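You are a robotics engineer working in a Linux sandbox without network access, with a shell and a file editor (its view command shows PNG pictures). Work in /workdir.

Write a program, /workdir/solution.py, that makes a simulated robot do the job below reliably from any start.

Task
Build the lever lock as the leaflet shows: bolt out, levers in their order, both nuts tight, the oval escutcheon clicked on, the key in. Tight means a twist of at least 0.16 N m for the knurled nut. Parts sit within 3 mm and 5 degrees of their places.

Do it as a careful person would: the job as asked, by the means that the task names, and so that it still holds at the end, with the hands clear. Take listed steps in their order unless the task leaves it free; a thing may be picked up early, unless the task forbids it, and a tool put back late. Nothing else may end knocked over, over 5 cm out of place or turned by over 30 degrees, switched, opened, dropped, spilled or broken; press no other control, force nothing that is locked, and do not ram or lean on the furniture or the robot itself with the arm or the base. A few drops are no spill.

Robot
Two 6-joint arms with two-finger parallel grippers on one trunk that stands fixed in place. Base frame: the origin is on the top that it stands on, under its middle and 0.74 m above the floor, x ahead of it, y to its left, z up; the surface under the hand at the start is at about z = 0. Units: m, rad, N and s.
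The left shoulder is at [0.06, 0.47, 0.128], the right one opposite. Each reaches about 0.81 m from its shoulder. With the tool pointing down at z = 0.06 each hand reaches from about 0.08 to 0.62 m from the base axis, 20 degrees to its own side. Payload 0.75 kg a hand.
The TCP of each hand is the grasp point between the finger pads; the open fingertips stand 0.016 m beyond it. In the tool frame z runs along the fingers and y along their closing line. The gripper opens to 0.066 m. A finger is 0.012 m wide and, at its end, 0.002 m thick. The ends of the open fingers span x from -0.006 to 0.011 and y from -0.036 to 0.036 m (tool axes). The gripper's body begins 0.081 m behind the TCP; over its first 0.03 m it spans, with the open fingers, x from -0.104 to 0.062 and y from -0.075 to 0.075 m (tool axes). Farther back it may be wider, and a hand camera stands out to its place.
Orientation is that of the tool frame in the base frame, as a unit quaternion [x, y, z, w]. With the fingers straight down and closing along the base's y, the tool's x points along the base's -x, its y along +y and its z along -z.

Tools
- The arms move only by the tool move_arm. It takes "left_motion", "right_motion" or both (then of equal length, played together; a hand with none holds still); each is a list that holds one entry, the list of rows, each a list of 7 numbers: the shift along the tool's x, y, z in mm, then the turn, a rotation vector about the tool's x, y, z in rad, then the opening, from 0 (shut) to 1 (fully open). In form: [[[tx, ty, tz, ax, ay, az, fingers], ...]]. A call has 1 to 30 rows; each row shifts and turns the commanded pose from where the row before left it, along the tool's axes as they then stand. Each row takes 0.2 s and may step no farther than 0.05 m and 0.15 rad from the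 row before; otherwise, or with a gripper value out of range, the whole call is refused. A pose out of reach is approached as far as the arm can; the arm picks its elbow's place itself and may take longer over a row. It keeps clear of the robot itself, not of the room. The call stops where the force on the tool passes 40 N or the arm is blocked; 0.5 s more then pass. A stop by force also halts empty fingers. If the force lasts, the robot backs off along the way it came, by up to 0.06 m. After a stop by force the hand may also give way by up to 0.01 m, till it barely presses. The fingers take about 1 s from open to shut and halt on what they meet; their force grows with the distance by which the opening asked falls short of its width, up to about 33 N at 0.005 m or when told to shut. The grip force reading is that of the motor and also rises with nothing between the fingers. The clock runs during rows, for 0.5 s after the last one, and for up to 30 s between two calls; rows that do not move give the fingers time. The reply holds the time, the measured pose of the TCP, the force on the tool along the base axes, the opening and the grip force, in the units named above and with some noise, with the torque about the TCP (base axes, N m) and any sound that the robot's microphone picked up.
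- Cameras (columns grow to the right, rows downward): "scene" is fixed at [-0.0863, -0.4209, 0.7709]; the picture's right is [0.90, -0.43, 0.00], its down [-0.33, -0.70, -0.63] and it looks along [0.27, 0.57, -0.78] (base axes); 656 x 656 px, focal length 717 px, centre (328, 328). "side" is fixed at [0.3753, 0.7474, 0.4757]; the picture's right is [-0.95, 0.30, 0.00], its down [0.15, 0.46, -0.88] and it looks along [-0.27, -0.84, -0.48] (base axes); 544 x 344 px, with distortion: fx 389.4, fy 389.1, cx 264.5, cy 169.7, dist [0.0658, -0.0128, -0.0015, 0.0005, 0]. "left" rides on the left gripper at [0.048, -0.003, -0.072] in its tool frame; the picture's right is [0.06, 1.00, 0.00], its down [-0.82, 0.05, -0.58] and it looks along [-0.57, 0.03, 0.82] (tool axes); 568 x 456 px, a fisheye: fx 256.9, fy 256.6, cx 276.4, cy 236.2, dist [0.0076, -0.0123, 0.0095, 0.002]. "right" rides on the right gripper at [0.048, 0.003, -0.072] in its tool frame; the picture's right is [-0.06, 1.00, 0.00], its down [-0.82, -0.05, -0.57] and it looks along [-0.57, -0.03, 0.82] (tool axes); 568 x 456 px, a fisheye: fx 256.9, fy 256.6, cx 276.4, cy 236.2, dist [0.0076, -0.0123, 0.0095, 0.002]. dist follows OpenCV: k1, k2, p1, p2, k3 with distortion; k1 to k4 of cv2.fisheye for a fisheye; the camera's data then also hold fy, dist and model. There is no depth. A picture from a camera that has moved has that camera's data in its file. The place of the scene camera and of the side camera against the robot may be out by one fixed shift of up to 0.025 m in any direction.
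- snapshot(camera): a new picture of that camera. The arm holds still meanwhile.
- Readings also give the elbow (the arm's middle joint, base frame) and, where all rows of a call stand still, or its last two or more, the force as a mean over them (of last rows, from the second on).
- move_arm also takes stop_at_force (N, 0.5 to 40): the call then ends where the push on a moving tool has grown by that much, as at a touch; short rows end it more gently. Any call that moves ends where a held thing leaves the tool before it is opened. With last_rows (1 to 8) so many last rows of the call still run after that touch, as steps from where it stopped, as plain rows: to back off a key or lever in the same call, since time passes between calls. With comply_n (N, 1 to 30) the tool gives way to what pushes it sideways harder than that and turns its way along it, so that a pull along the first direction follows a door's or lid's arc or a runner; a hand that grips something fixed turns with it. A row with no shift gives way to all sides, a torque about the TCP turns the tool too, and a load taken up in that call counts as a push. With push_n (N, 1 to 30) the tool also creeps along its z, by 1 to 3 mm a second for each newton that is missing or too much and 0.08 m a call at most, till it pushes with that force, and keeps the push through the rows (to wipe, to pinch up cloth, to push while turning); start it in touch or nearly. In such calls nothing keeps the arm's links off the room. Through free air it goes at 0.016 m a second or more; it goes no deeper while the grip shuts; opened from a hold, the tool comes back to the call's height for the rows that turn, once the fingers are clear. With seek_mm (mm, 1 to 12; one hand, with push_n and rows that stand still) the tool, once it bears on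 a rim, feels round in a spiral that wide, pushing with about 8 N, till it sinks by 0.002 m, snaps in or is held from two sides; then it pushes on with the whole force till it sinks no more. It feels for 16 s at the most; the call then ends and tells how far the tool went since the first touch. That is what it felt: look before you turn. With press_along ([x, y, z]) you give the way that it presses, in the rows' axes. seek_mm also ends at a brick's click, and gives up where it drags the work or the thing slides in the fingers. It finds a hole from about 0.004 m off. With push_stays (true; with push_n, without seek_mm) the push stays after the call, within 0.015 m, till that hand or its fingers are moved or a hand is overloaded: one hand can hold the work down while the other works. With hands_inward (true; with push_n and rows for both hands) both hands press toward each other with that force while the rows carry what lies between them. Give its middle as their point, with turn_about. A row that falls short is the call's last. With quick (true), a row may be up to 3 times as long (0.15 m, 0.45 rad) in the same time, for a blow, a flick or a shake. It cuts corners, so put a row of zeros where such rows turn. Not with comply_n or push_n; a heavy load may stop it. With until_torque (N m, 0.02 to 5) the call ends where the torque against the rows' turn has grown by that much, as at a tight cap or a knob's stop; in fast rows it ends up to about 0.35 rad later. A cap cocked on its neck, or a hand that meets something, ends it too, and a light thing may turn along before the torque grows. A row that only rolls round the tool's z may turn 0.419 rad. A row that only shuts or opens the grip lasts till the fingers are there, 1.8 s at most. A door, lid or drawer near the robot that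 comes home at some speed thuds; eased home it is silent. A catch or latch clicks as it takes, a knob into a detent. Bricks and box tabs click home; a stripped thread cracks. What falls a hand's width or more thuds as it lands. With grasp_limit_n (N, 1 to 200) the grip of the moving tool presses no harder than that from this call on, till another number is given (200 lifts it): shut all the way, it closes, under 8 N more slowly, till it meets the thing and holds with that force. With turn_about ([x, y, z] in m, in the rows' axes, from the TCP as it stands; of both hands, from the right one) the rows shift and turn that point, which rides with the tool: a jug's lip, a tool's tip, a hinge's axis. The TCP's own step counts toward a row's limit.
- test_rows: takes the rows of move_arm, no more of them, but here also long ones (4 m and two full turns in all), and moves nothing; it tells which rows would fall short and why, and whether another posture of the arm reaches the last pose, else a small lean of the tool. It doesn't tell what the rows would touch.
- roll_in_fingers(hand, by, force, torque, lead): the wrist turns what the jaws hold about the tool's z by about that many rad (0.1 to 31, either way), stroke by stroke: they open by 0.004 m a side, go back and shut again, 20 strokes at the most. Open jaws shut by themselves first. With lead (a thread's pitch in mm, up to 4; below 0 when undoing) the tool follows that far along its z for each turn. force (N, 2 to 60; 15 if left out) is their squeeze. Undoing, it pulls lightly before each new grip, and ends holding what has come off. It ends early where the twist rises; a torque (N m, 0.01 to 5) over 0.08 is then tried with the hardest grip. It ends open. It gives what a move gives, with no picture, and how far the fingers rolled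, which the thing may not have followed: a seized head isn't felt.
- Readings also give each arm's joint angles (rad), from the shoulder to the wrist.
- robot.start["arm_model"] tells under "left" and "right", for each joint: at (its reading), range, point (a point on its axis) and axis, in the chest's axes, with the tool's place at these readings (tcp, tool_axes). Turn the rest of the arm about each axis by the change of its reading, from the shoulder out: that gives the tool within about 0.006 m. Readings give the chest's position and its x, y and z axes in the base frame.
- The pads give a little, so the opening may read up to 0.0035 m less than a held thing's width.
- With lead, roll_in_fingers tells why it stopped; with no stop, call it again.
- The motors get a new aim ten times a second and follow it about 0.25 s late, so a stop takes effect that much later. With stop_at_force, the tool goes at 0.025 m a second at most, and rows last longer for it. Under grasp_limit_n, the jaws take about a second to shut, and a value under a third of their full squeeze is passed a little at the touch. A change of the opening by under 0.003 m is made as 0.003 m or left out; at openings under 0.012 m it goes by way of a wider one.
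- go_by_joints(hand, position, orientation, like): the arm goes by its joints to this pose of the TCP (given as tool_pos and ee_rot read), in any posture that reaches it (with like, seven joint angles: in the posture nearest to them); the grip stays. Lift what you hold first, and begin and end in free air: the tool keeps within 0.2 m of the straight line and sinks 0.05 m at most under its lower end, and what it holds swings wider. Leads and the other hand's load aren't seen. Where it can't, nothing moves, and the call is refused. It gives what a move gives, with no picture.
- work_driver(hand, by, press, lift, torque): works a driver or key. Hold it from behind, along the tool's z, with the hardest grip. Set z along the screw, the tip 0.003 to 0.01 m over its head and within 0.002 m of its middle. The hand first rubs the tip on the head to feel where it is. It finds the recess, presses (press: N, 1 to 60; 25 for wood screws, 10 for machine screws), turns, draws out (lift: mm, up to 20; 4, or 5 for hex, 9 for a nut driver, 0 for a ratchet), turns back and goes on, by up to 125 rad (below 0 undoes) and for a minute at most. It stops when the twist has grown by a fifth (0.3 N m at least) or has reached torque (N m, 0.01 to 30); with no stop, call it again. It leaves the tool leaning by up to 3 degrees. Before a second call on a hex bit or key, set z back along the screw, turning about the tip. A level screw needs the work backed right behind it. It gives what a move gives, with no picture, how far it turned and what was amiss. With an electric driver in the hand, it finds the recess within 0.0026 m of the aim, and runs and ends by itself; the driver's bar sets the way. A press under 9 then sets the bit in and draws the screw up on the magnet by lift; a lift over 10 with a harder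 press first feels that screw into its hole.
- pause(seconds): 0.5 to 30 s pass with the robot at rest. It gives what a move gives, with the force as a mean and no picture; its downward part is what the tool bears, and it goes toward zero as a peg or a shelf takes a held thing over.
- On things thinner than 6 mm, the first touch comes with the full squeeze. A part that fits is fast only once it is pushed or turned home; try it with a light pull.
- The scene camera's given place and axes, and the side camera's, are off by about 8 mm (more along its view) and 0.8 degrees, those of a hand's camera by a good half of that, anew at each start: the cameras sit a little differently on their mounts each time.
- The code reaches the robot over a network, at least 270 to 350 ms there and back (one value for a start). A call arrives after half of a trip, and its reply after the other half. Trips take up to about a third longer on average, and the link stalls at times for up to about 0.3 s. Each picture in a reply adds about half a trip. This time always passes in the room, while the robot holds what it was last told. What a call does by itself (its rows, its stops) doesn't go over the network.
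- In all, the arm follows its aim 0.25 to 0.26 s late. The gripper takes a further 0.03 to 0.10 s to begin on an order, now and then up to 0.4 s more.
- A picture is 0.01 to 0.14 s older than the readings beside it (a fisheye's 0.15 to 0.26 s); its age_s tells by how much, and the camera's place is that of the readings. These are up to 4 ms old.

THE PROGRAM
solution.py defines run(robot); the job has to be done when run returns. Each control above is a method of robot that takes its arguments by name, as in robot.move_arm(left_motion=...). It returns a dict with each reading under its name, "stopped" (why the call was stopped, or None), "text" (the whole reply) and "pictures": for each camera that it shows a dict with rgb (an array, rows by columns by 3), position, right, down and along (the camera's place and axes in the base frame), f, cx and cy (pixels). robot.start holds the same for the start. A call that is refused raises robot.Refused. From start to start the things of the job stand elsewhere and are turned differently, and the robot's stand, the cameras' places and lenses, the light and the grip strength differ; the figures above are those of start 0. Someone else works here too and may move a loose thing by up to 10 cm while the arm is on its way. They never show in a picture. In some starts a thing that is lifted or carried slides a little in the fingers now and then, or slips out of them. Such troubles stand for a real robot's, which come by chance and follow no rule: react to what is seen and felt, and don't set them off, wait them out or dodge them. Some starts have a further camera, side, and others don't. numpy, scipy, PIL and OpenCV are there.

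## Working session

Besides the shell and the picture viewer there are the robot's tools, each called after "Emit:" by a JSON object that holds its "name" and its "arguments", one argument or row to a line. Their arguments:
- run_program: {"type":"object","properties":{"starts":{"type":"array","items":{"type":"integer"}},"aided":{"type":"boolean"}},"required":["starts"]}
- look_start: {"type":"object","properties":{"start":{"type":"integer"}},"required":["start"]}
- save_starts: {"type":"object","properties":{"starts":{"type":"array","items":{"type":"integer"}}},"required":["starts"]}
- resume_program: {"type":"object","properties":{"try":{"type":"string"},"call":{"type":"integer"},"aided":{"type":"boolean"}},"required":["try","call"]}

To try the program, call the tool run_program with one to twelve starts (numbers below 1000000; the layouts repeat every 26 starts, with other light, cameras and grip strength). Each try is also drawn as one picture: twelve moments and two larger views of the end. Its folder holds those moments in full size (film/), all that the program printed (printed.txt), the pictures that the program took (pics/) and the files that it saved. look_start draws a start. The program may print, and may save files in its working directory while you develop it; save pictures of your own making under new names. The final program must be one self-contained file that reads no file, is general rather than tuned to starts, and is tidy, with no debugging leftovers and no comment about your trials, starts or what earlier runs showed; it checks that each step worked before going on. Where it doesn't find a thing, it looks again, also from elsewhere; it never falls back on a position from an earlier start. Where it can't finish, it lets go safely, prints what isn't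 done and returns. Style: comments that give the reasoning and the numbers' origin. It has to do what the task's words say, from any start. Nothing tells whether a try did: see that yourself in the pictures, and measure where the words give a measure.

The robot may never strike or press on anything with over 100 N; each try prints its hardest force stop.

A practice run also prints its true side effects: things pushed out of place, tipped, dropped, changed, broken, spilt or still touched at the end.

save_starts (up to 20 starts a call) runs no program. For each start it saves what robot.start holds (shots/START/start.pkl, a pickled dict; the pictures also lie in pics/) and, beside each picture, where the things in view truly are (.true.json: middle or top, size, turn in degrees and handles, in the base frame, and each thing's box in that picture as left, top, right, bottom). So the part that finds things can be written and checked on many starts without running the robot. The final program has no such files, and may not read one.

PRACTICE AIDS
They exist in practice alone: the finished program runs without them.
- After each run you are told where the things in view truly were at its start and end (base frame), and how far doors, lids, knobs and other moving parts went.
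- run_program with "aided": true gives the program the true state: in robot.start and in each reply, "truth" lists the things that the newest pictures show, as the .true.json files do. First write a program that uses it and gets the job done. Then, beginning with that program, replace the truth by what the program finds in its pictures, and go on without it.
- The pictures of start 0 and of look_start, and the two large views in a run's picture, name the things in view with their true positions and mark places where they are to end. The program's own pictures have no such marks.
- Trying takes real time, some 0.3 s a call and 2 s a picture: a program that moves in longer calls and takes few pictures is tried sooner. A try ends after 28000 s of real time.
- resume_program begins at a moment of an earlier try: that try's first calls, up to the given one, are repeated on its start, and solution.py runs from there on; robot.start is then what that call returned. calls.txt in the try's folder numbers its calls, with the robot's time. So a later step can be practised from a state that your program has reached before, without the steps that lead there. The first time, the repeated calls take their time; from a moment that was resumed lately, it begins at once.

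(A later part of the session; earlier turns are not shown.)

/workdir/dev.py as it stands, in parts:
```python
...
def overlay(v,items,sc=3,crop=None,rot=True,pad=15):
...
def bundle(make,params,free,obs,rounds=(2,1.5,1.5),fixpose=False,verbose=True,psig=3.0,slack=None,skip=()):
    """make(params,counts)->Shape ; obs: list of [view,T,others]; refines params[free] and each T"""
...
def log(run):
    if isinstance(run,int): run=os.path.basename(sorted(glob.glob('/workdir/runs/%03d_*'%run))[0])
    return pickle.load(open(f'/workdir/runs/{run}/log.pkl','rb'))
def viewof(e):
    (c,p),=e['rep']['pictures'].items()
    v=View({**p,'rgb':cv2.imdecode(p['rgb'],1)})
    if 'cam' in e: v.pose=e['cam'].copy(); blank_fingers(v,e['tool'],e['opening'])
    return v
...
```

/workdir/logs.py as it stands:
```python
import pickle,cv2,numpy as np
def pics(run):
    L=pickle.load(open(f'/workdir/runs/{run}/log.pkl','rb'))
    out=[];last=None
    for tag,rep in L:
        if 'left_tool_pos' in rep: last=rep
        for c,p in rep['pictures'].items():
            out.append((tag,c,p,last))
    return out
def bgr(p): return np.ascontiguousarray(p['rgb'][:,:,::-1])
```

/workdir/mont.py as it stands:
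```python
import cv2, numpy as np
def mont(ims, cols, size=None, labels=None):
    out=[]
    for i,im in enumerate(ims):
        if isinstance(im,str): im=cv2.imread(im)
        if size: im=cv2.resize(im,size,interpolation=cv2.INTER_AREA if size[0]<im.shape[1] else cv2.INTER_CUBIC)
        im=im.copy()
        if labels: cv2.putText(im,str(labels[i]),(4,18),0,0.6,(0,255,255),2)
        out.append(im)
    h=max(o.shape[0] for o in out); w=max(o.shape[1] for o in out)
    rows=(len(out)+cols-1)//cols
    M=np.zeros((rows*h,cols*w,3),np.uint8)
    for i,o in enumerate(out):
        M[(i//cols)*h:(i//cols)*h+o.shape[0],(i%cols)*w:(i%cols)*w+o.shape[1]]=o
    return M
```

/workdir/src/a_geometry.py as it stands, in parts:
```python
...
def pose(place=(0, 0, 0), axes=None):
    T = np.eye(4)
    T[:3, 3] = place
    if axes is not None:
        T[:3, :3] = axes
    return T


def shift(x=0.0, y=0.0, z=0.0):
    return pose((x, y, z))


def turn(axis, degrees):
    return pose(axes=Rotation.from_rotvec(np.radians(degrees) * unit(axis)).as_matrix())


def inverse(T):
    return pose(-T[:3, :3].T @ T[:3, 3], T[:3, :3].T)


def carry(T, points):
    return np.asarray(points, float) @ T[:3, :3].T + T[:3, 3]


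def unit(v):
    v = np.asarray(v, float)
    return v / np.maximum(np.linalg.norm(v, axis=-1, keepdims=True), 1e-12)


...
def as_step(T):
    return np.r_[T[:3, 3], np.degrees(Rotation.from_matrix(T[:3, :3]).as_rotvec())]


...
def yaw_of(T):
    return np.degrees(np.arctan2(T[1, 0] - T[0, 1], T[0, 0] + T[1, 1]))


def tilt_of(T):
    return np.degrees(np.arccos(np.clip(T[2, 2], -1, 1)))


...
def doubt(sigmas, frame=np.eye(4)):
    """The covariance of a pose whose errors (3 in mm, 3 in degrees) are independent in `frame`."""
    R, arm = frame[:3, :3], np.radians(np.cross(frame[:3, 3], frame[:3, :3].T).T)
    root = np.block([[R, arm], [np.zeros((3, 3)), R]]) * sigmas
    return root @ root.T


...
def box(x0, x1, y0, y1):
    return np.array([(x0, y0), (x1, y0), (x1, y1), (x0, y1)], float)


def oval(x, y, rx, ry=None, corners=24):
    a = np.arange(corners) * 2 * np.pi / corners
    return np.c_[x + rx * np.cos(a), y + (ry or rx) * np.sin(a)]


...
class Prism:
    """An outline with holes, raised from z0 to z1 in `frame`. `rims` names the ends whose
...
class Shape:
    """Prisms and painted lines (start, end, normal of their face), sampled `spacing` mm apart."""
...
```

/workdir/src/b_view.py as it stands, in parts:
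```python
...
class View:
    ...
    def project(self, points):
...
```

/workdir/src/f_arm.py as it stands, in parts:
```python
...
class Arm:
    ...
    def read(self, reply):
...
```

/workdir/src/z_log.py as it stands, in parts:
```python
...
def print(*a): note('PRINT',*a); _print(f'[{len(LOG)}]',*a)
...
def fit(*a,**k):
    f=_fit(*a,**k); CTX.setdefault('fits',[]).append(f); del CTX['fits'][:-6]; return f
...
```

View /workdir/v/a.png

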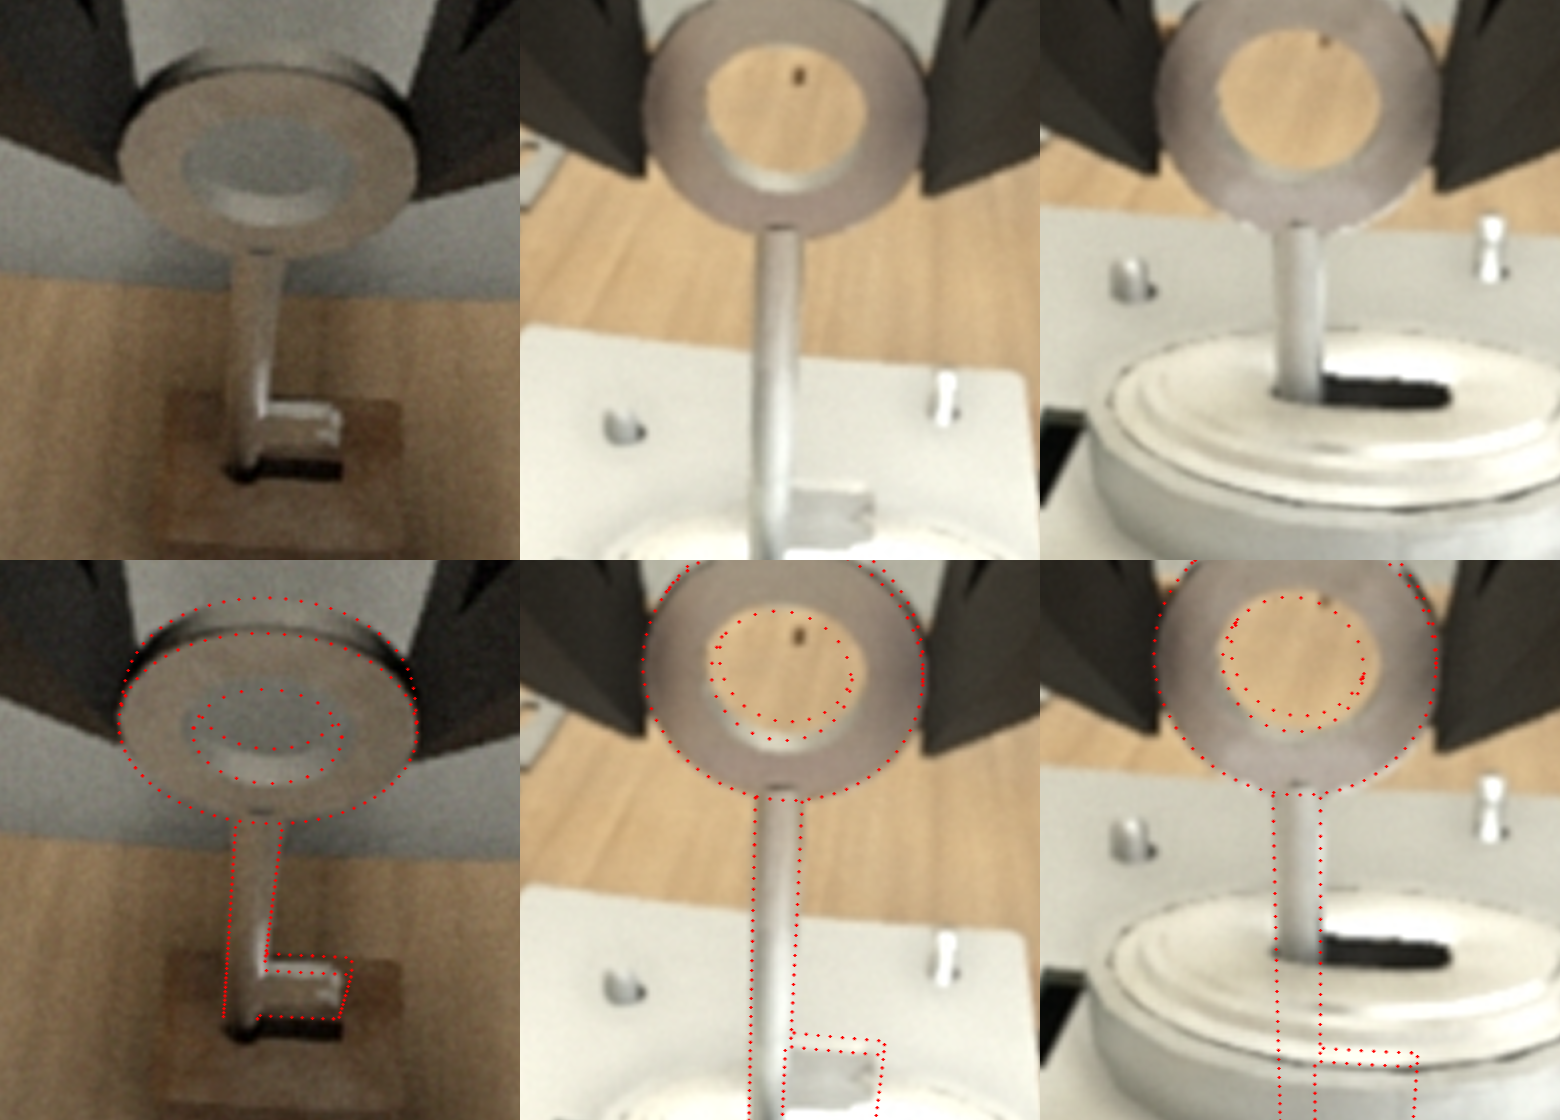

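```bash
cd /workdir && cat > s9.py <<'E'
from dev import *
import pickle
D=pickle.load(open('inhand.pkl','rb')); LL={}
K=[d for d in D if d[2]==13]
obs=[]
for r,n,i,T in K:
    if r not in LL: LL={r:log(r)}
    if T[2,3]<38 and abs(T[1,3])<50: continue
    obs.append([viewof(LL[r][n]),T.copy(),()])
print(len(obs))
def make(p,counts):
    return Shape([Prism(oval(0,0,p['rs'],corners=16),p['z0'],57,rims="s"),
        Prism(oval(0,70,p['ro'],corners=32),-p['t'],p['t'],[oval(0,70,p['ri'])],turn(X,90)),
        Prism(box(-p['bl'],-2,-p['bt'],p['bt']),p['b0'],p['b1'])],spacing=1.5,counts=counts)
p=dict(rs=2.5,z0=0,ro=14,t=2.2,ri=8,bl=12.8,bt=1.3,b0=5,b1=20)
p=bundle(make,p,['rs','t','ri','bl','bt','b0','b1'],obs,rounds=(3,2,1.5,1.5),slack=[.7,.7,.7,1,1,1])
S=make(p,None)
print([round(fit(S,T,[v],doubt((.3,)*6)).support,2) for v,T,_ in obs])
ims=[]
for v,T,_ in obs[::len(obs)//4][:4]:
    u=v.project(carry(T,(0,0,42))); c=(u[0]-50,u[1]-85,u[0]+50,u[1]+85)
    ims+=[overlay(v,[],4,c),overlay(v,[(S,T)],4,c)]
cv2.imwrite('v/a.png',mont(ims[::2]+ims[1::2],4))
E
python3 s9.py
```

```text
27
rs=2.66(0.03) t=1.98(0.03) ri=8.30(0.03) bl=13.28(0.10) bt=1.35(0.08) b0=4.84(0.22) b1=20.03(0.13)
rms [0.27 0.21 0.22 0.23 0.24 0.25 0.27 0.22 0.24 0.23 0.25 0.25 0.25 0.26 0.29 0.27 0.28 0.28 0.3  0.29 0.28 0.26 0.21 0.25 0.25 0.24 0.22] glare [ 0.05  0.03  0.02  0.04  0.04  0.03 -0.08 -0.13 -0.13 -0.16 -0.16 -0.11 -0.08 -0.17 -0.07 -0.04 -0.08 -0.03 -0.01 -0.05 -0.08  0.05 -0.06 -0.04 -0.05 -0.09 -0.1 ]
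[np.float64(0.59), np.float64(0.66), np.float64(0.68), np.float64(0.7), np.float64(0.69), np.float64(0.67), np.float64(0.4), np.float64(0.56), np.float64(0.55), np.float64(0.54), np.float64(0.55), np.float64(0.54), np.float64(0.6), np.float64(0.59), np.float64(0.59), np.float64(0.56), np.float64(0.57), np.float64(0.51), np.float64(0.54), np.float64(0.51), np.float64(0.54), np.float64(0.57), np.float64(0.67), np.float64(0.66), np.float64(0.67), np.float64(0.68), np.float64(0.63)]
```

View /workdir/v/a.png

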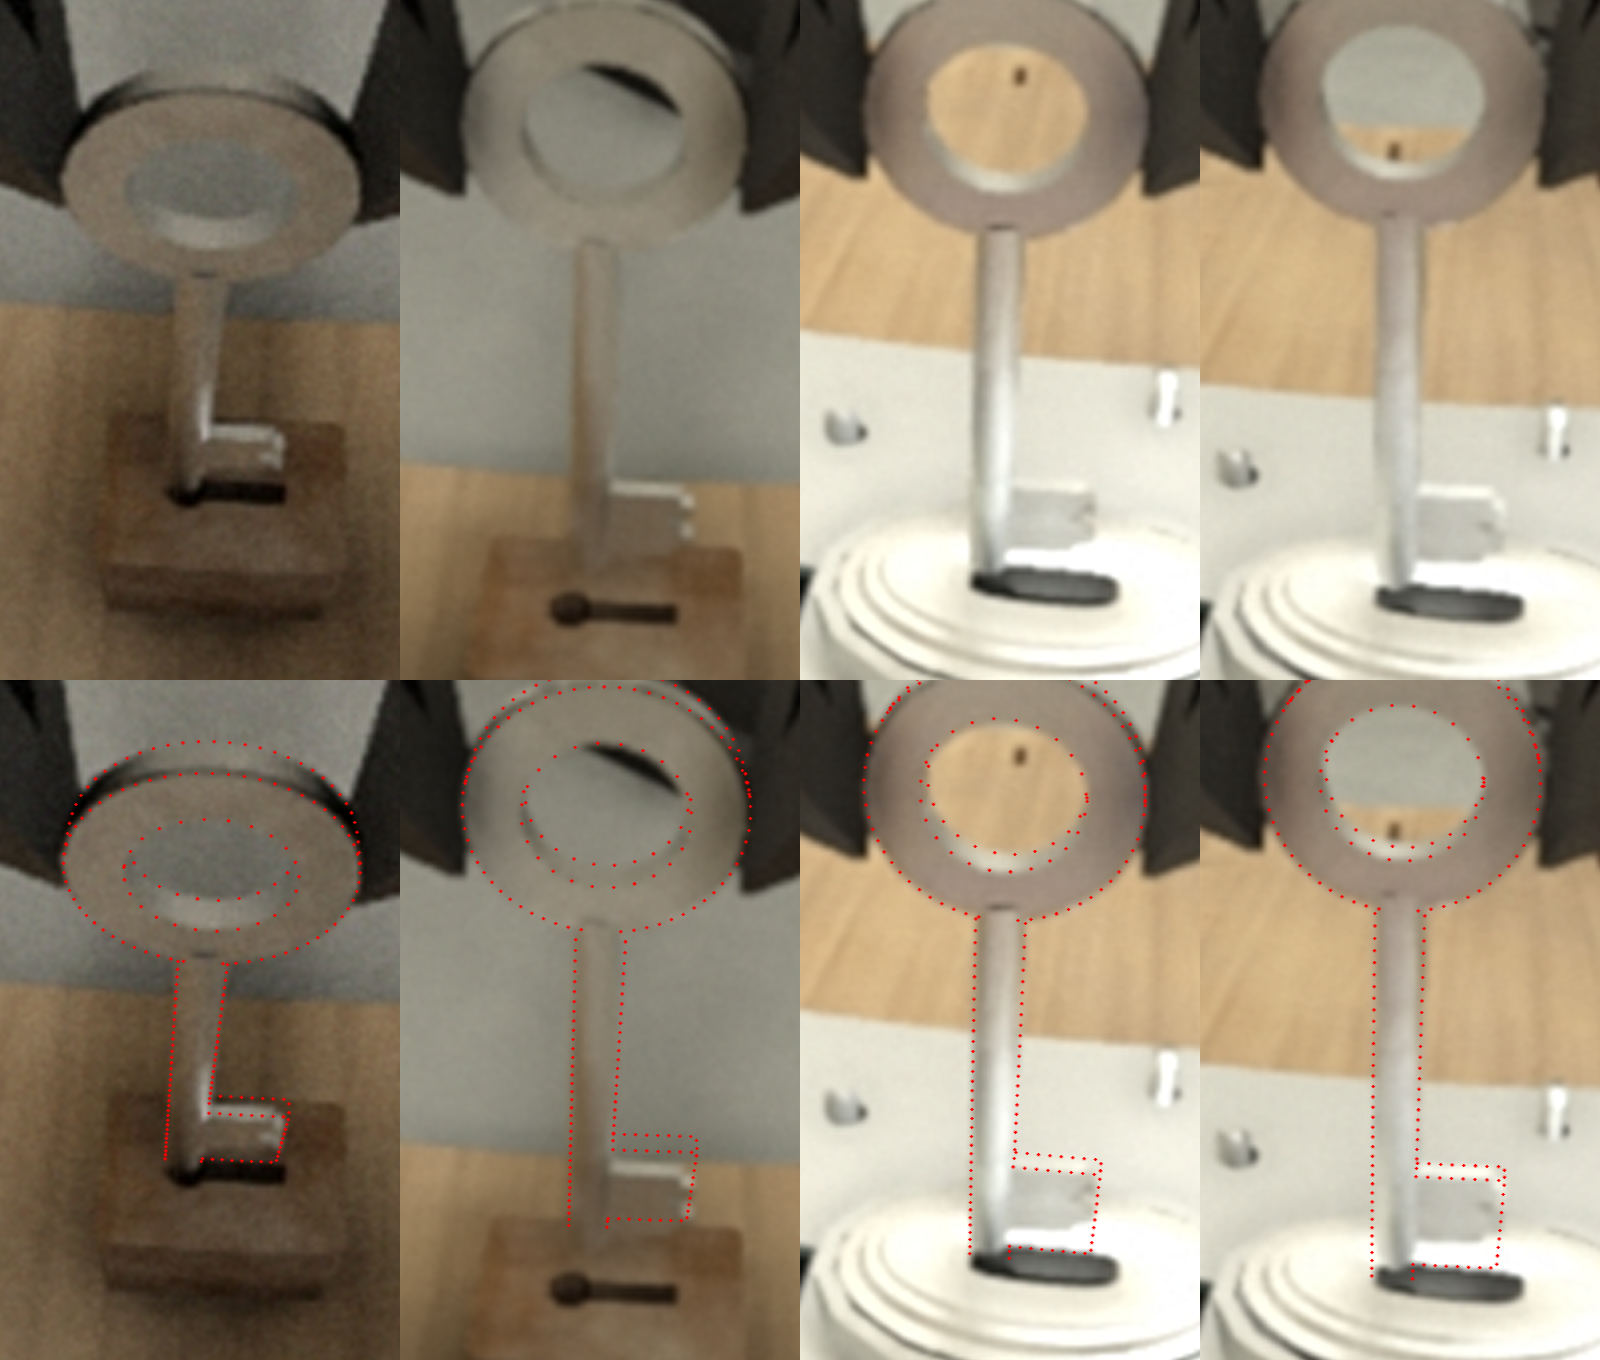

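```bash
cd /workdir && cat > s9.py <<'E'
from dev import *
import pickle
D=pickle.load(open('inhand.pkl','rb')); LL={}
K=[d for d in D if d[2]==13]
obs=[]
for r,n,i,T in K:
    if r not in LL: LL={r:log(r)}
    e=LL[r][n]; t=[t for t in e['rep']['truth'] if 'key' in t['name']][0]
    print(r,n,T[:3,3].round(1),as_step(T)[3:].round(1),t['tilt'],end=' | ')
    if T[1,3]>-200: continue
    m=carry(T,(0,0,70)); T=pose(m)@turn(Z,yaw_of(T))@shift(z=-70)
    obs.append([viewof(e),T.copy(),()])
print(len(obs))
def make(p,counts):
    return Shape([Prism(oval(0,0,p['rs'],corners=16),p['z0'],57,rims="sb"),
        Prism(oval(0,70,p['ro'],corners=32),-p['t'],p['t'],[oval(0,70,p['ri'])],turn(X,90)),
        Prism(box(-p['bl'],-2,-p['bt'],p['bt']),p['b0'],p['b1'])],spacing=1.5,counts=counts)
p=dict(rs=2.5,z0=0,ro=14,t=2,ri=8.2,bl=12.8,bt=1.3,b0=4,b1=18)
p=bundle(make,p,['rs','t','ri','bl','bt','b0','b1','z0'],obs,rounds=(4,3,2,1.5,1.5),slack=[.7,.7,.7,.1,.1,1])
S=make(p,None)
print([round(fit(S,T,[v],doubt((.3,)*6)).support,2) for v,T,_ in obs])
ims=[]
for v,T,_ in obs[:4]:
    u=v.project(carry(T,(0,0,42))); c=(u[0]-50,u[1]-85,u[0]+50,u[1]+85)
    ims+=[overlay(v,[],4,c),overlay(v,[(S,T)],4,c)]
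cv2.imwrite('v/a.png',mont(ims[1::2],4))
E
python3 s9.py
```

```text
015_start9 189 [ -76.  -249.7   30.3] [-0.1 -1.8  0.6] 2 | 015_start9 191 [-8.4  6.6 50.3] [-1.1 -0.5 -1.1] 2 | 015_start9 197 [-9.7  6.4 44.9] [-0.4 -0.2 -0.1] 1 | 015_start9 203 [-11.3   7.3  43.9] [-0.6  0.3  0.4] 1 | 015_start9 209 [-9.7  7.5 42. ] [-0.5  0.2  0. ] 0 | 015_start9 215 [-9.7  8.1 43.3] [-0.1  0.3  0. ] 1 | 015_start9 217 [-9.4  6.5 34.2] [ 0.5 -0.5 -0.2] 1 | 015_start9 219 [-9.3  6.3 24.5] [ 0.8 -0.2  0.3] 1 | 015_start9 221 [-11.3   6.6   4.7] [0.  0.9 0.1] 1 | 015_start9 224 [-10.5   5.9   2.7] [0.  0.1 0. ] 1 | 015_start11 172 [ -78.7 -257.3   32.4] [-2.2 -2.6  2.8] 2 | 015_start11 174 [-10.9  10.   51. ] [ 1.2  0.2 -1.9] 1 | 015_start11 180 [-10.1   9.5  43.8] [ 2.1 -0.1 -1.4] 1 | 015_start11 186 [-9.3  5.4 45.7] [-2.3 -0.4  0.6] 3 | 015_start11 192 [-9.   9.2 43.6] [ 0.8  0.  -2. ] 1 | 015_start11 198 [-7.9  8.7 44.2] [ 2.  -0.2 -0.4] 2 | 015_start11 200 [-9.1  7.1 40.1] [ 1.1 -0.2 -0.7] 3 | 015_start11 203 [-8.8  3.  39.6] [-2.  -0.6  1.7] 3 | 015_start11 206 [-8.9  6.4 39.3] [ 2.5 -0.2  1.1] 3 | 015_start11 208 [-8.9  6.8 43.2] [ 2.2 -0.2  1.6] 3 | 015_start11 214 [-10.    7.8  43.4] [ 0.4  0.1 -0.3] 5 | 015_start11 216 [-9.8  7.6 33.4] [-0.5  0.4  0.4] 4 | 015_start11 218 [-10.5   9.6  23.8] [ 0.9 -0.  -1. ] 5 | 015_start11 220 [-10.5   7.1   5.2] [ 0.4 -0.4 -2. ] 5 | 015_start11 223 [-10.1   6.9   5. ] [ 1.  -0.4 -0.4] 5 | 015_start11 226 [-10.4   6.    5.2] [-0.9 -0.1 -0.4] 6 | 015_start11 228 [-9.9  7.  43.1] [-0.1 -1.2  0.4] 6 | 015_start11 234 [-9.3  9.2 42.5] [ 0.6 -0.5  0.2] 5 | 015_start11 240 [-10.5   7.9  43.4] [-0.7  0.2  0.1] 6 | 015_start11 242 [-9.8 10.  32.1] [ 0.8  0.7 -0.8] 5 | 015_start11 244 [-9.8  7.4 25.9] [ 0.1  0.3 -0.2] 3 | 015_start11 247 [-10.7   6.5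  22.2] [-3.3 -0.2 -0.9] 5 | 015_start11 251 [-10.6   9.4  22. ] [ 1.1  0.  -1.4] 3 | 015_start11 253 [-10.3   7.5   4.5] [ 1.2  0.7 -0.5] 1 | 015_start12 209 [ -79.  -248.6   31. ] [-0.  -2.7  0.4] 3 | 015_start12 211 [-11.7   7.4  53.5] [-1.5  0.6  0. ] 3 | 015_start12 217 [-8.7  5.5 43.5] [-1.2 -0.8 -0.3] 1 | 015_start12 223 [-8.9  7.3 43.5] [ 0.9 -0.4 -0.6] 0 | 015_start12 229 [-11.6  10.1  41.6] [0.8 0.2 0. ] 1 | 015_start12 235 [-11.1   7.8  42.5] [-0.3  0.4 -0.3] 2 | 015_start12 237 [-10.    6.3  38.2] [-0.2 -0.1 -0.1] 0 | 015_start12 240 [-11.1   8.7  30.2] [ 0.9  0.2 -1.4] 2 | 015_start12 242 [-10.7   7.4  24.6] [0.5 0.3 0.5] 3 | 015_start12 244 [-10.4   4.7   4.8] [-2.3  0.1  0.3] 3 | 015_start12 247 [-10.1   5.5   2.2] [-0.8 -0.1 -0.4] 1 | 3
rs=2.33(0.15) t=1.88(0.09) ri=8.12(0.10) bl=10.79(0.25) bt=1.16(0.17) b0=3.53(0.63) b1=17.47(0.36) z0=-0.47(1.07)
rms [0.27 0.26 0.29] glare [-0.08 -0.02 -0.1 ]
[np.float64(0.53), np.float64(0.38), np.float64(0.41)]
```

View /workdir/v/a.png

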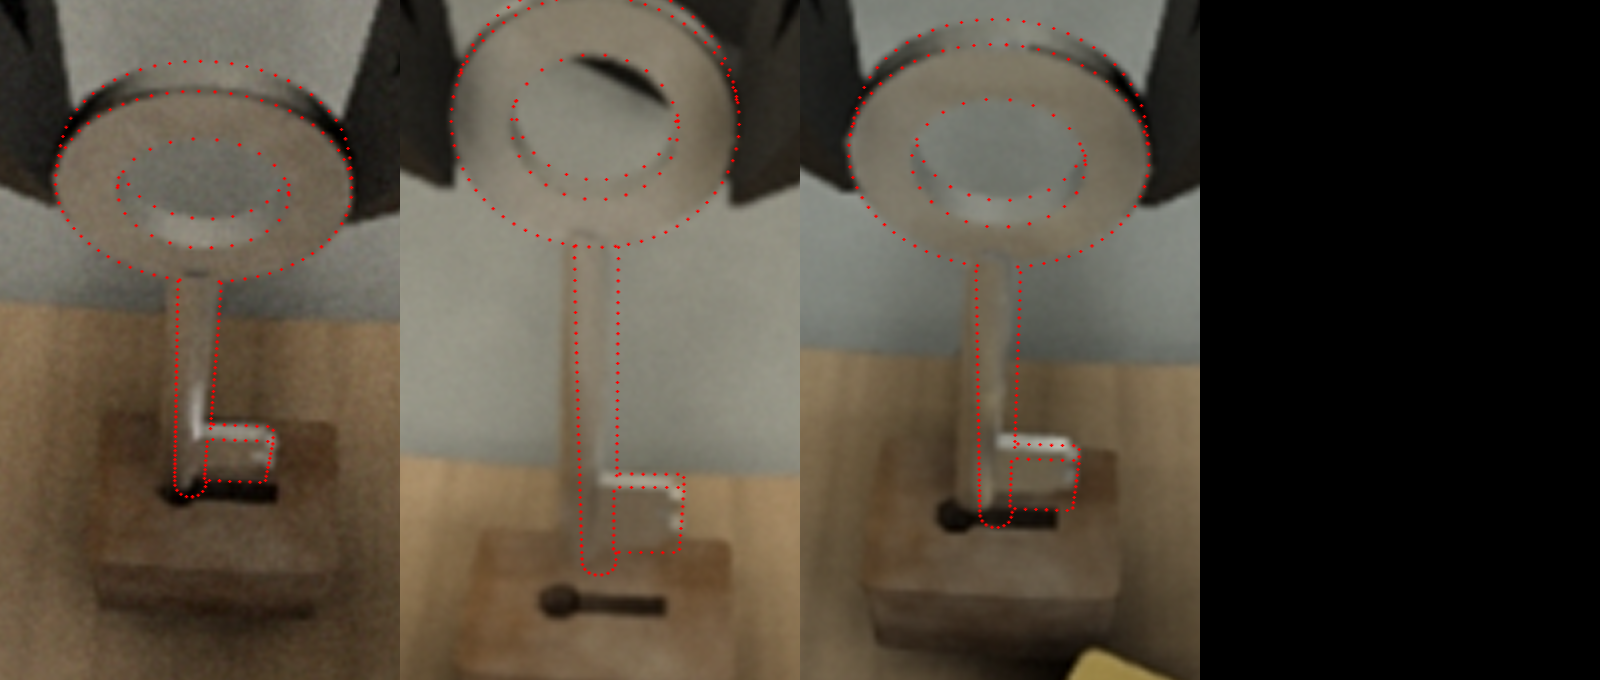

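```bash
cd /workdir && cat > s9.py <<'E'
from dev import *
import pickle
D=pickle.load(open('inhand.pkl','rb')); LL={}
K=[d for d in D if d[2]==13]
obs=[];TT=[];CC=[]
for r,n,i,T in K:
    if r not in LL: LL={r:log(r)}
    e=LL[r][n]; t=[t for t in e['rep']['truth'] if 'key' in t['name']][0]
    if T[2,3]<38 and abs(T[1,3])<50: continue
    obs.append([viewof(e),T.copy(),()]); TT.append(t['tilt']); CC.append(np.array(t['centre'])*1000-((211,80,12) if r.endswith('11') else (261,130,12)))
def make(p,counts):
    return Shape([Prism(oval(0,0,p['rs'],corners=16),p['z0'],57,rims="sb"),
        Prism(oval(0,70,p['ro'],corners=32),-p['t'],p['t'],[oval(0,70,p['ri'])],turn(X,90)),
        Prism(box(-p['bl'],-2,-p['bt'],p['bt']),p['b0'],p['b1'])],spacing=1.5,counts=counts)
import sys
p=dict(rs=2.6,z0=0,ro=14,t=1.95,ri=8.2,bl=13,bt=1.3,b0=float(sys.argv[1]),b1=float(sys.argv[2]))
for it in range(2):
    S=make(p,None); sup=[]
    for o in obs:
        v,T,_=o; m=shift(z=70)
        f=max((fit(S,T@m@turn(X,a)@inverse(m),[v],doubt((1,1,1,4,2,2),m),prior=T) for a in (-6,-3,0,3,6)),key=lambda f:f.support); o[1]=f.pose; sup.append(f.support)
    print(np.mean(sup))
    p=bundle(make,p,['rs','t','ri','bl','bt','b0','b1','z0'],obs,rounds=(2,1.5,1.5),slack=[3,3,3,4,4,4],verbose=False)
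    print({k:round(float(x),2) for k,x in p.items()})
S=make(p,None)
print(np.array([tilt_of(o[1]) for o in obs]).round(1)); print(np.array(TT,float))
print(np.mean([carry(o[1],(0,0,42))-c for o,c in zip(obs,CC)],0),np.std([carry(o[1],(0,0,42))-c for o,c in zip(obs,CC)],0))
ims=[]
for v,T,_ in obs[::len(obs)//4][:4]:
    u=v.project(carry(T,(0,0,42))); c=(u[0]-50,u[1]-85,u[0]+50,u[1]+85)
    ims+=[overlay(v,[(S,T)],4,c)]
cv2.imwrite('v/a%s.png'%sys.argv[3],mont(ims,4))
E
(OMP_NUM_THREADS=1 python3 s9.py 4 17.5 1 > o1 & OMP_NUM_THREADS=1 python3 s9.py 6.5 20 2 > o2; wait); cat o1 o2; python3 -c "
import cv2,numpy as np
cv2.imwrite('v/a.png',np.vstack([cv2.imread('v/a1.png'),cv2.imread('v/a2.png')]))"
```

```text
0.6155099995918687
{'rs': 2.68, 'z0': -0.3, 'ro': 14.0, 't': 1.93, 'ri': 8.28, 'bl': 13.27, 'bt': 1.23, 'b0': 3.46, 'b1': 16.48}
0.6329296709496256
{'rs': 2.68, 'z0': -0.8, 'ro': 14.0, 't': 1.92, 'ri': 8.27, 'bl': 13.34, 'bt': 1.21, 'b0': 3.22, 'b1': 16.17}
[2.2 1.9 1.4 1.5 0.6 0.1 2.9 0.7 0.9 4.2 1.2 3.2 1.2 3.5 3.2 3.3 6.3 6.8 6.  6.8 3.7 3.4 2.2 0.6 0.6 1.9 0.2]
[2. 2. 1. 1. 0. 1. 2. 1. 1. 3. 1. 2. 3. 3. 3. 3. 5. 6. 5. 6. 3. 3. 1. 0. 1. 2. 0.]
[-0.64 -1.45 -0.41] [0.47 1.19 0.52]
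0.5932576119530718
{'rs': 2.68, 'z0': -0.84, 'ro': 14.0, 't': 1.91, 'ri': 8.26, 'bl': 13.23, 'bt': 1.14, 'b0': 4.68, 'b1': 19.5}
0.606043239586971
{'rs': 2.67, 'z0': -1.65, 'ro': 14.0, 't': 1.91, 'ri': 8.27, 'bl': 13.27, 'bt': 1.18, 'b0': 3.93, 'b1': 19.32}
[2.8 1.7 1.3 1.5 1.  0.6 2.8 0.5 1.1 3.6 0.1 2.7 0.7 3.1 2.  1.9 4.8 5.5 1.6 5.9 4.  3.9 1.9 1.1 0.3 1.9 0.7]
[2. 2. 1. 1. 0. 1. 2. 1. 1. 3. 1. 2. 3. 3. 3. 3. 5. 6. 5. 6. 3. 3. 1. 0. 1. 2. 0.]
[-0.65 -1.35 -0.49] [0.46 1.21 0.58]
```

View /workdir/v/a.png

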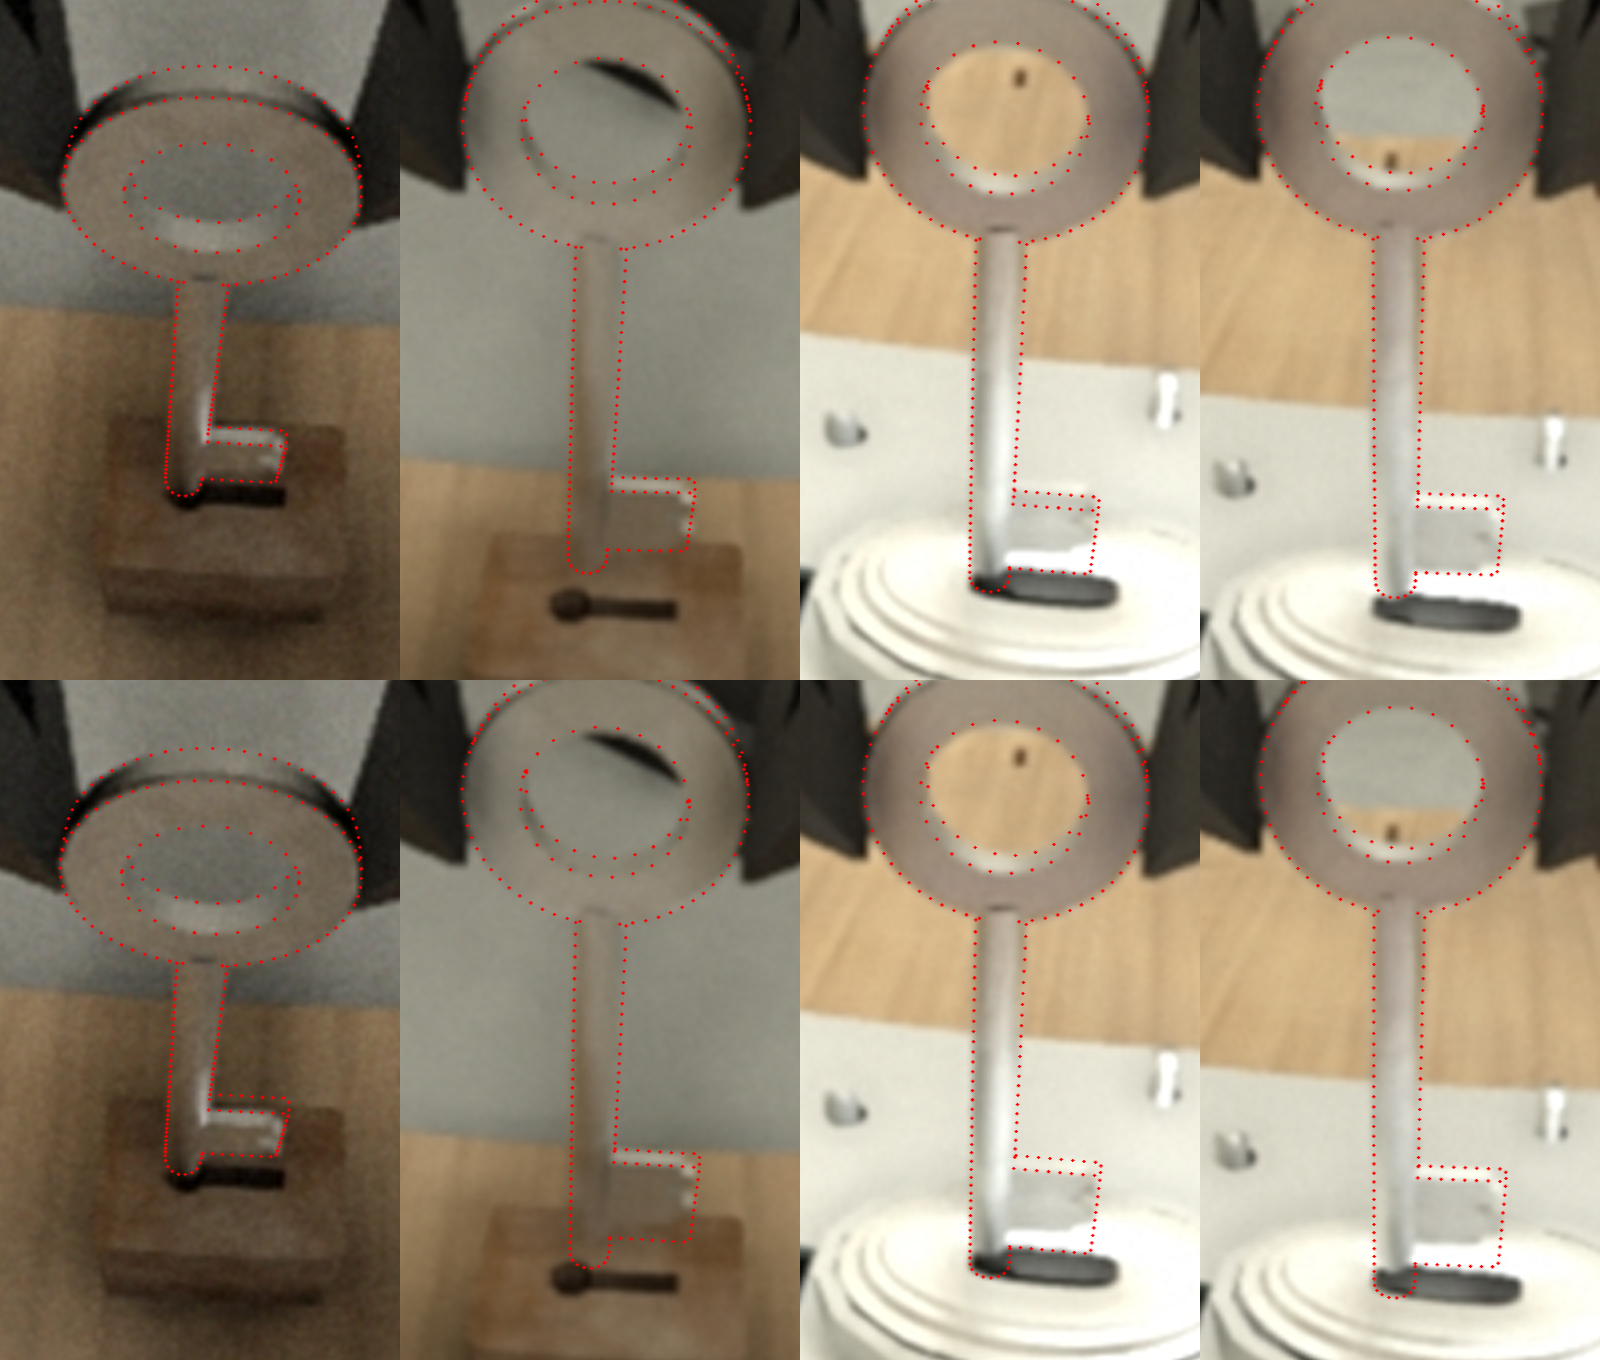

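```bash
cd /workdir && python3 - <<'E'
s=open('s9.py').read()
s=s[:s.index('import sys')]+'''
import sys
for b0,b1,z0 in eval(sys.argv[1]):
    p=dict(rs=2.65,z0=z0,ro=14,t=1.92,ri=8.25,bl=13.2,bt=1.2,b0=b0,b1=b1)
    S=make(p,None); sup=[]; tl=[]
    for v,T,_ in obs:
        m=shift(z=70)
        f=max((fit(S,T@m@turn(X,a)@inverse(m),[v],doubt((1,1,1,4,2,2),m),prior=T) for a in (-6,-3,0,3,6)),key=lambda f:f.support); sup.append(f.support); tl.append(tilt_of(f.pose))
    d=np.array(tl)-TT
    print(b0,b1,z0,round(np.mean(sup),3),'tilt err',d.mean().round(2),d.std().round(2))
'''
open('s9b.py','w').write(s)
E
(OMP_NUM_THREADS=1 python3 s9b.py "[(4,17,0),(5.5,17,0),(7,17,0),(5.5,16,0),(5.5,17,1.5)]" > o1 & OMP_NUM_THREADS=1 python3 s9b.py "[(4,18,0),(5.5,18,0),(7,18,0),(7,19,0),(5.5,18,1.5)]" > o2; wait); cat o1 o2
cat > s10.py <<'E'
from dev import *
import pickle
D=pickle.load(open('inhand.pkl','rb'))
K=[d for d in D if d[2]==0]; ims=[]; LL={}
for r,n,i,T in K[4::8]:
    if r not in LL: LL={r:log(r)}
    e=LL[r][n]; v=viewof(e); u=v.project(carry(T,(0,0,10))); c=(u[0]-80,u[1]-42,u[0]+80,u[1]+42)
    ims+=[overlay(v,[],5,c)]
cv2.imwrite('v/a.png',mont(ims,2))
E
python3 s10.py
```

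```text
4 17 0 0.624 tilt err -0.56 1.18
5.5 17 0 0.62 tilt err -0.52 0.89
7 17 0 0.61 tilt err -0.6 1.18
5.5 16 0 0.615 tilt err -0.39 1.23
5.5 17 1.5 0.621 tilt err -0.53 0.93
4 18 0 0.611 tilt err -0.79 1.39
5.5 18 0 0.618 tilt err -0.74 1.29
7 18 0 0.609 tilt err -0.87 1.29
7 19 0 0.606 tilt err -0.88 1.84
5.5 18 1.5 0.621 tilt err -0.72 1.29
```

View /workdir/v/a.png

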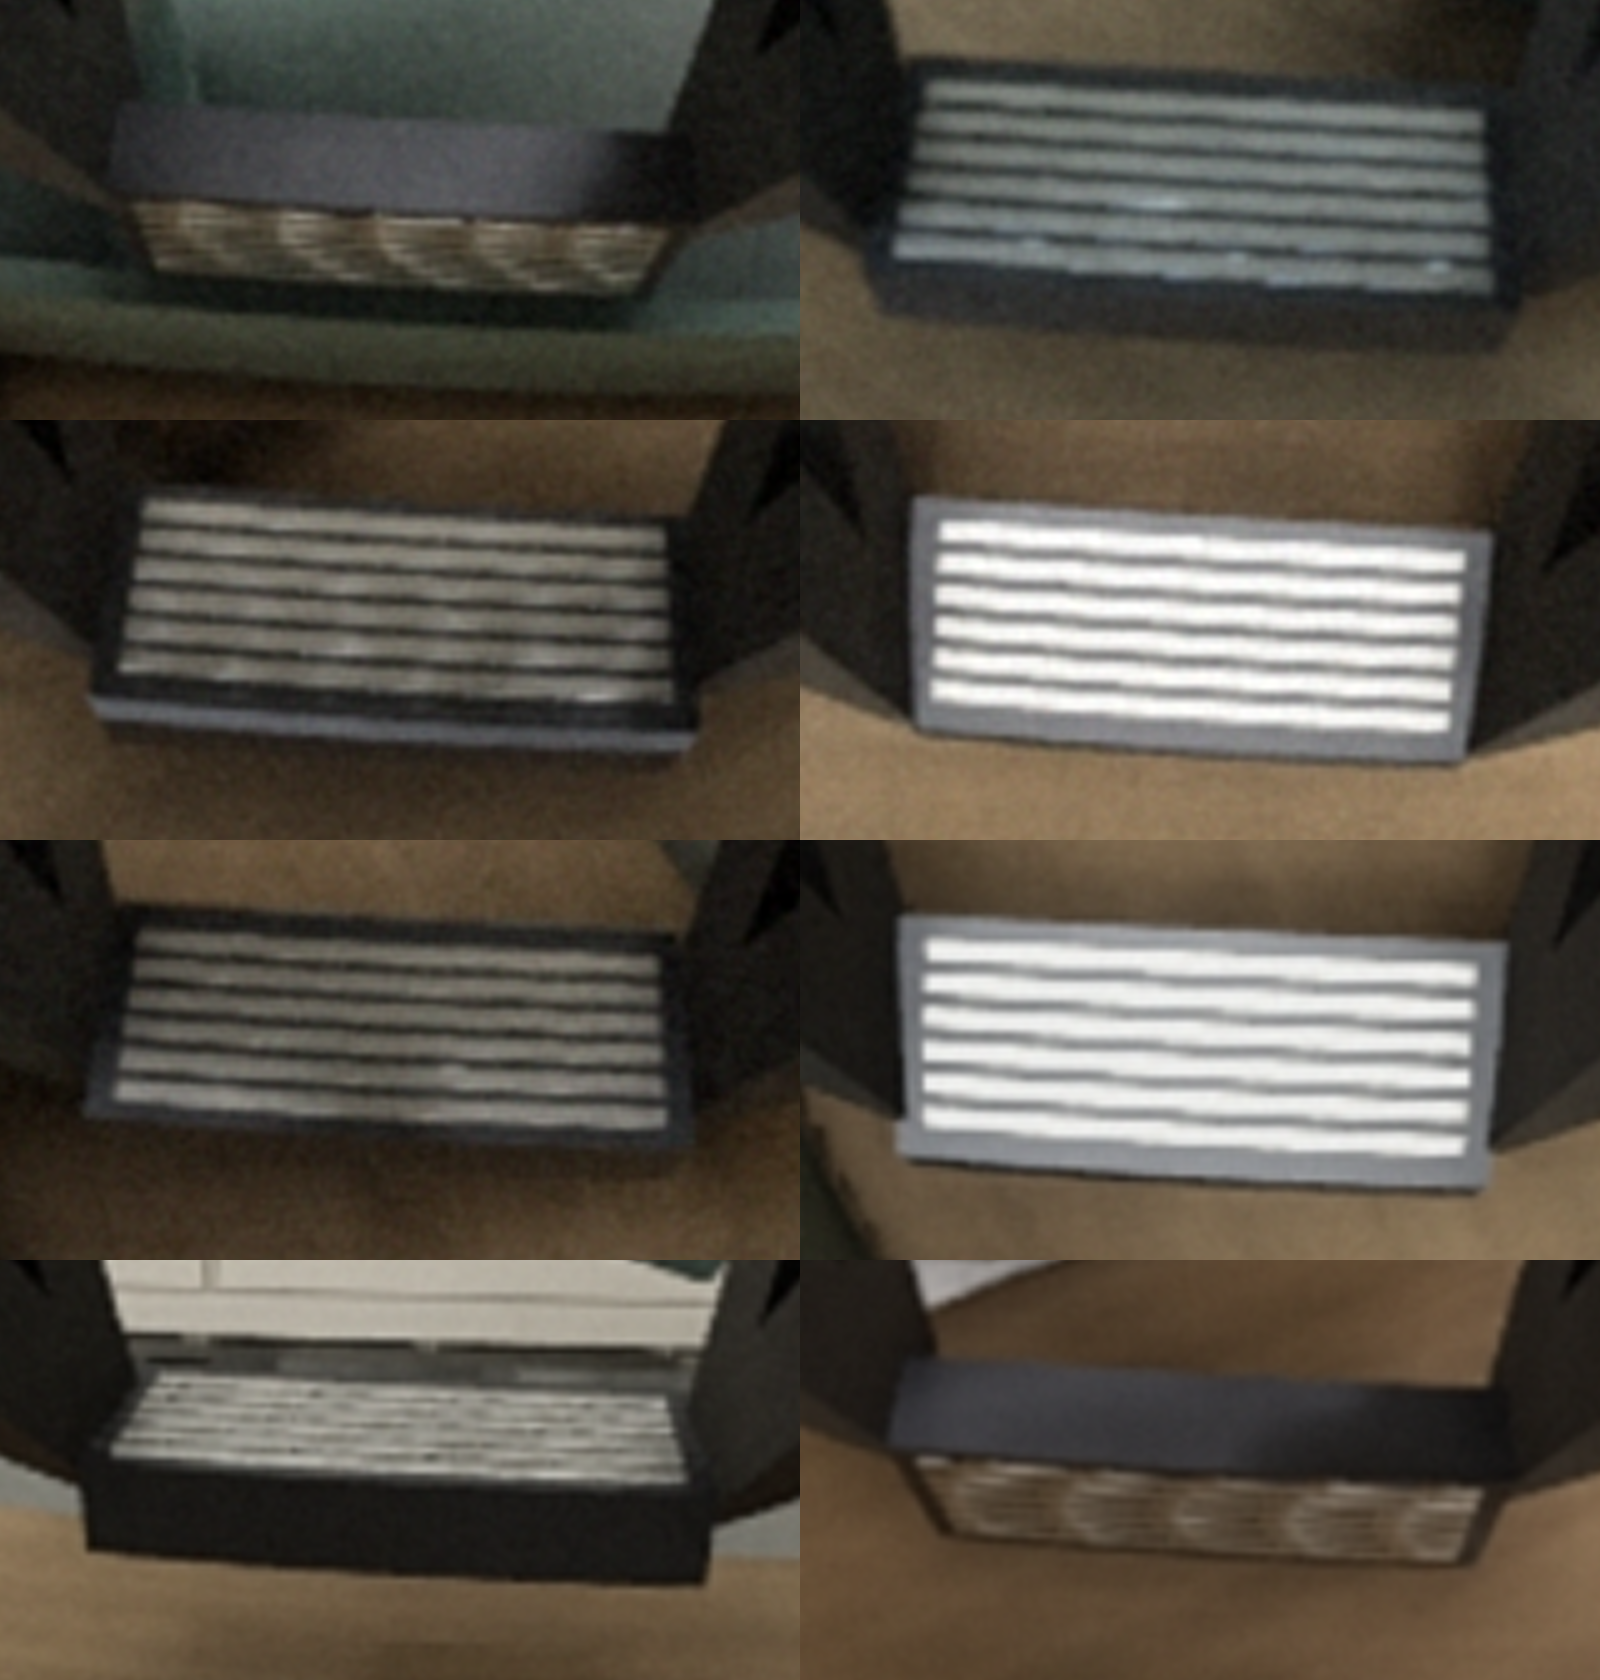

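```bash
cd /workdir && cat > s11.py <<'E'
from dev import *
import pickle
D=pickle.load(open('inhand.pkl','rb'))
K=[d for d in D if d[2]==0]; LL={}; obs=[]
for r,n,i,T in K:
    if r not in LL: LL={r:log(r)}
    e=LL[r][n]; v=viewof(e)
    f=abs(unit(carry(inverse(T),v.eye)-(0,0,10))[0])
    obs.append([v,T.copy(),(),f])
def make(p,counts,stripes=True):
    lines=[]
    for side in (1,-1):
        for k in range(6):
            z0=p['l0']+k*p['pitch']
            for j,z in enumerate((z0,z0+p['lw'])):
                if stripes or (k,j) in ((0,0),(5,1)): lines.append(((side*p['lx'],-p['ly'],z),(side*p['lx'],p['ly'],z),side*X))
        for y in (-p['ly'],p['ly']): lines.append(((side*p['lx'],y,p['l0']),(side*p['lx'],y,p['l0']+5*p['pitch']+p['lw']),side*X))
    return Shape([Prism(box(-p['t'],p['t'],-22,22),0,p['h'])],lines,1.5,counts=counts)
p=dict(t=3.5,h=19,lx=3.7,ly=20.5,l0=3.1,lw=1.8,pitch=2.5)
good=[o[:3] for o in obs if o[3]>0.75]; print(len(good))
for it in range(2):
    S=make(p,None)
    for o in good:
        v,T,_=o
        o[1]=max((fit(S,T@shift(z=z),[v],doubt((1,1,1.5,1,3,1.5),shift(z=10)),prior=T,reaches=(2,1.5,1.5)) for z in (-1.2,0,1.2)),key=lambda f:f.support).pose
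    p=bundle(make,p,['t','h','lx','ly','l0','lw','pitch'],good,rounds=(1.5,1.5),slack=[1,1,1,1,2,1],verbose=False)
    print({k:round(float(x),2) for k,x in p.items()})
S=make(p,None); ims=[]
print(np.mean([fit(S,T,[v],doubt((.3,)*6)).support for v,T,_ in good]))
for v,T,_ in good[::len(good)//6][:6]:
    u=v.project(carry(T,(0,0,10))); c=(u[0]-80,u[1]-42,u[0]+80,u[1]+42)
    ims+=[overlay(v,[(S,T)],5,c)]
cv2.imwrite('v/a.png',mont(ims,2))
E
python3 s11.py
```

```text
37
{'t': 3.84, 'h': 18.91, 'lx': 3.91, 'ly': 20.31, 'l0': 3.2, 'lw': 1.47, 'pitch': 2.52}
{'t': 3.75, 'h': 18.93, 'lx': 3.95, 'ly': 20.25, 'l0': 3.25, 'lw': 1.44, 'pitch': 2.51}
0.8770420501270454
```

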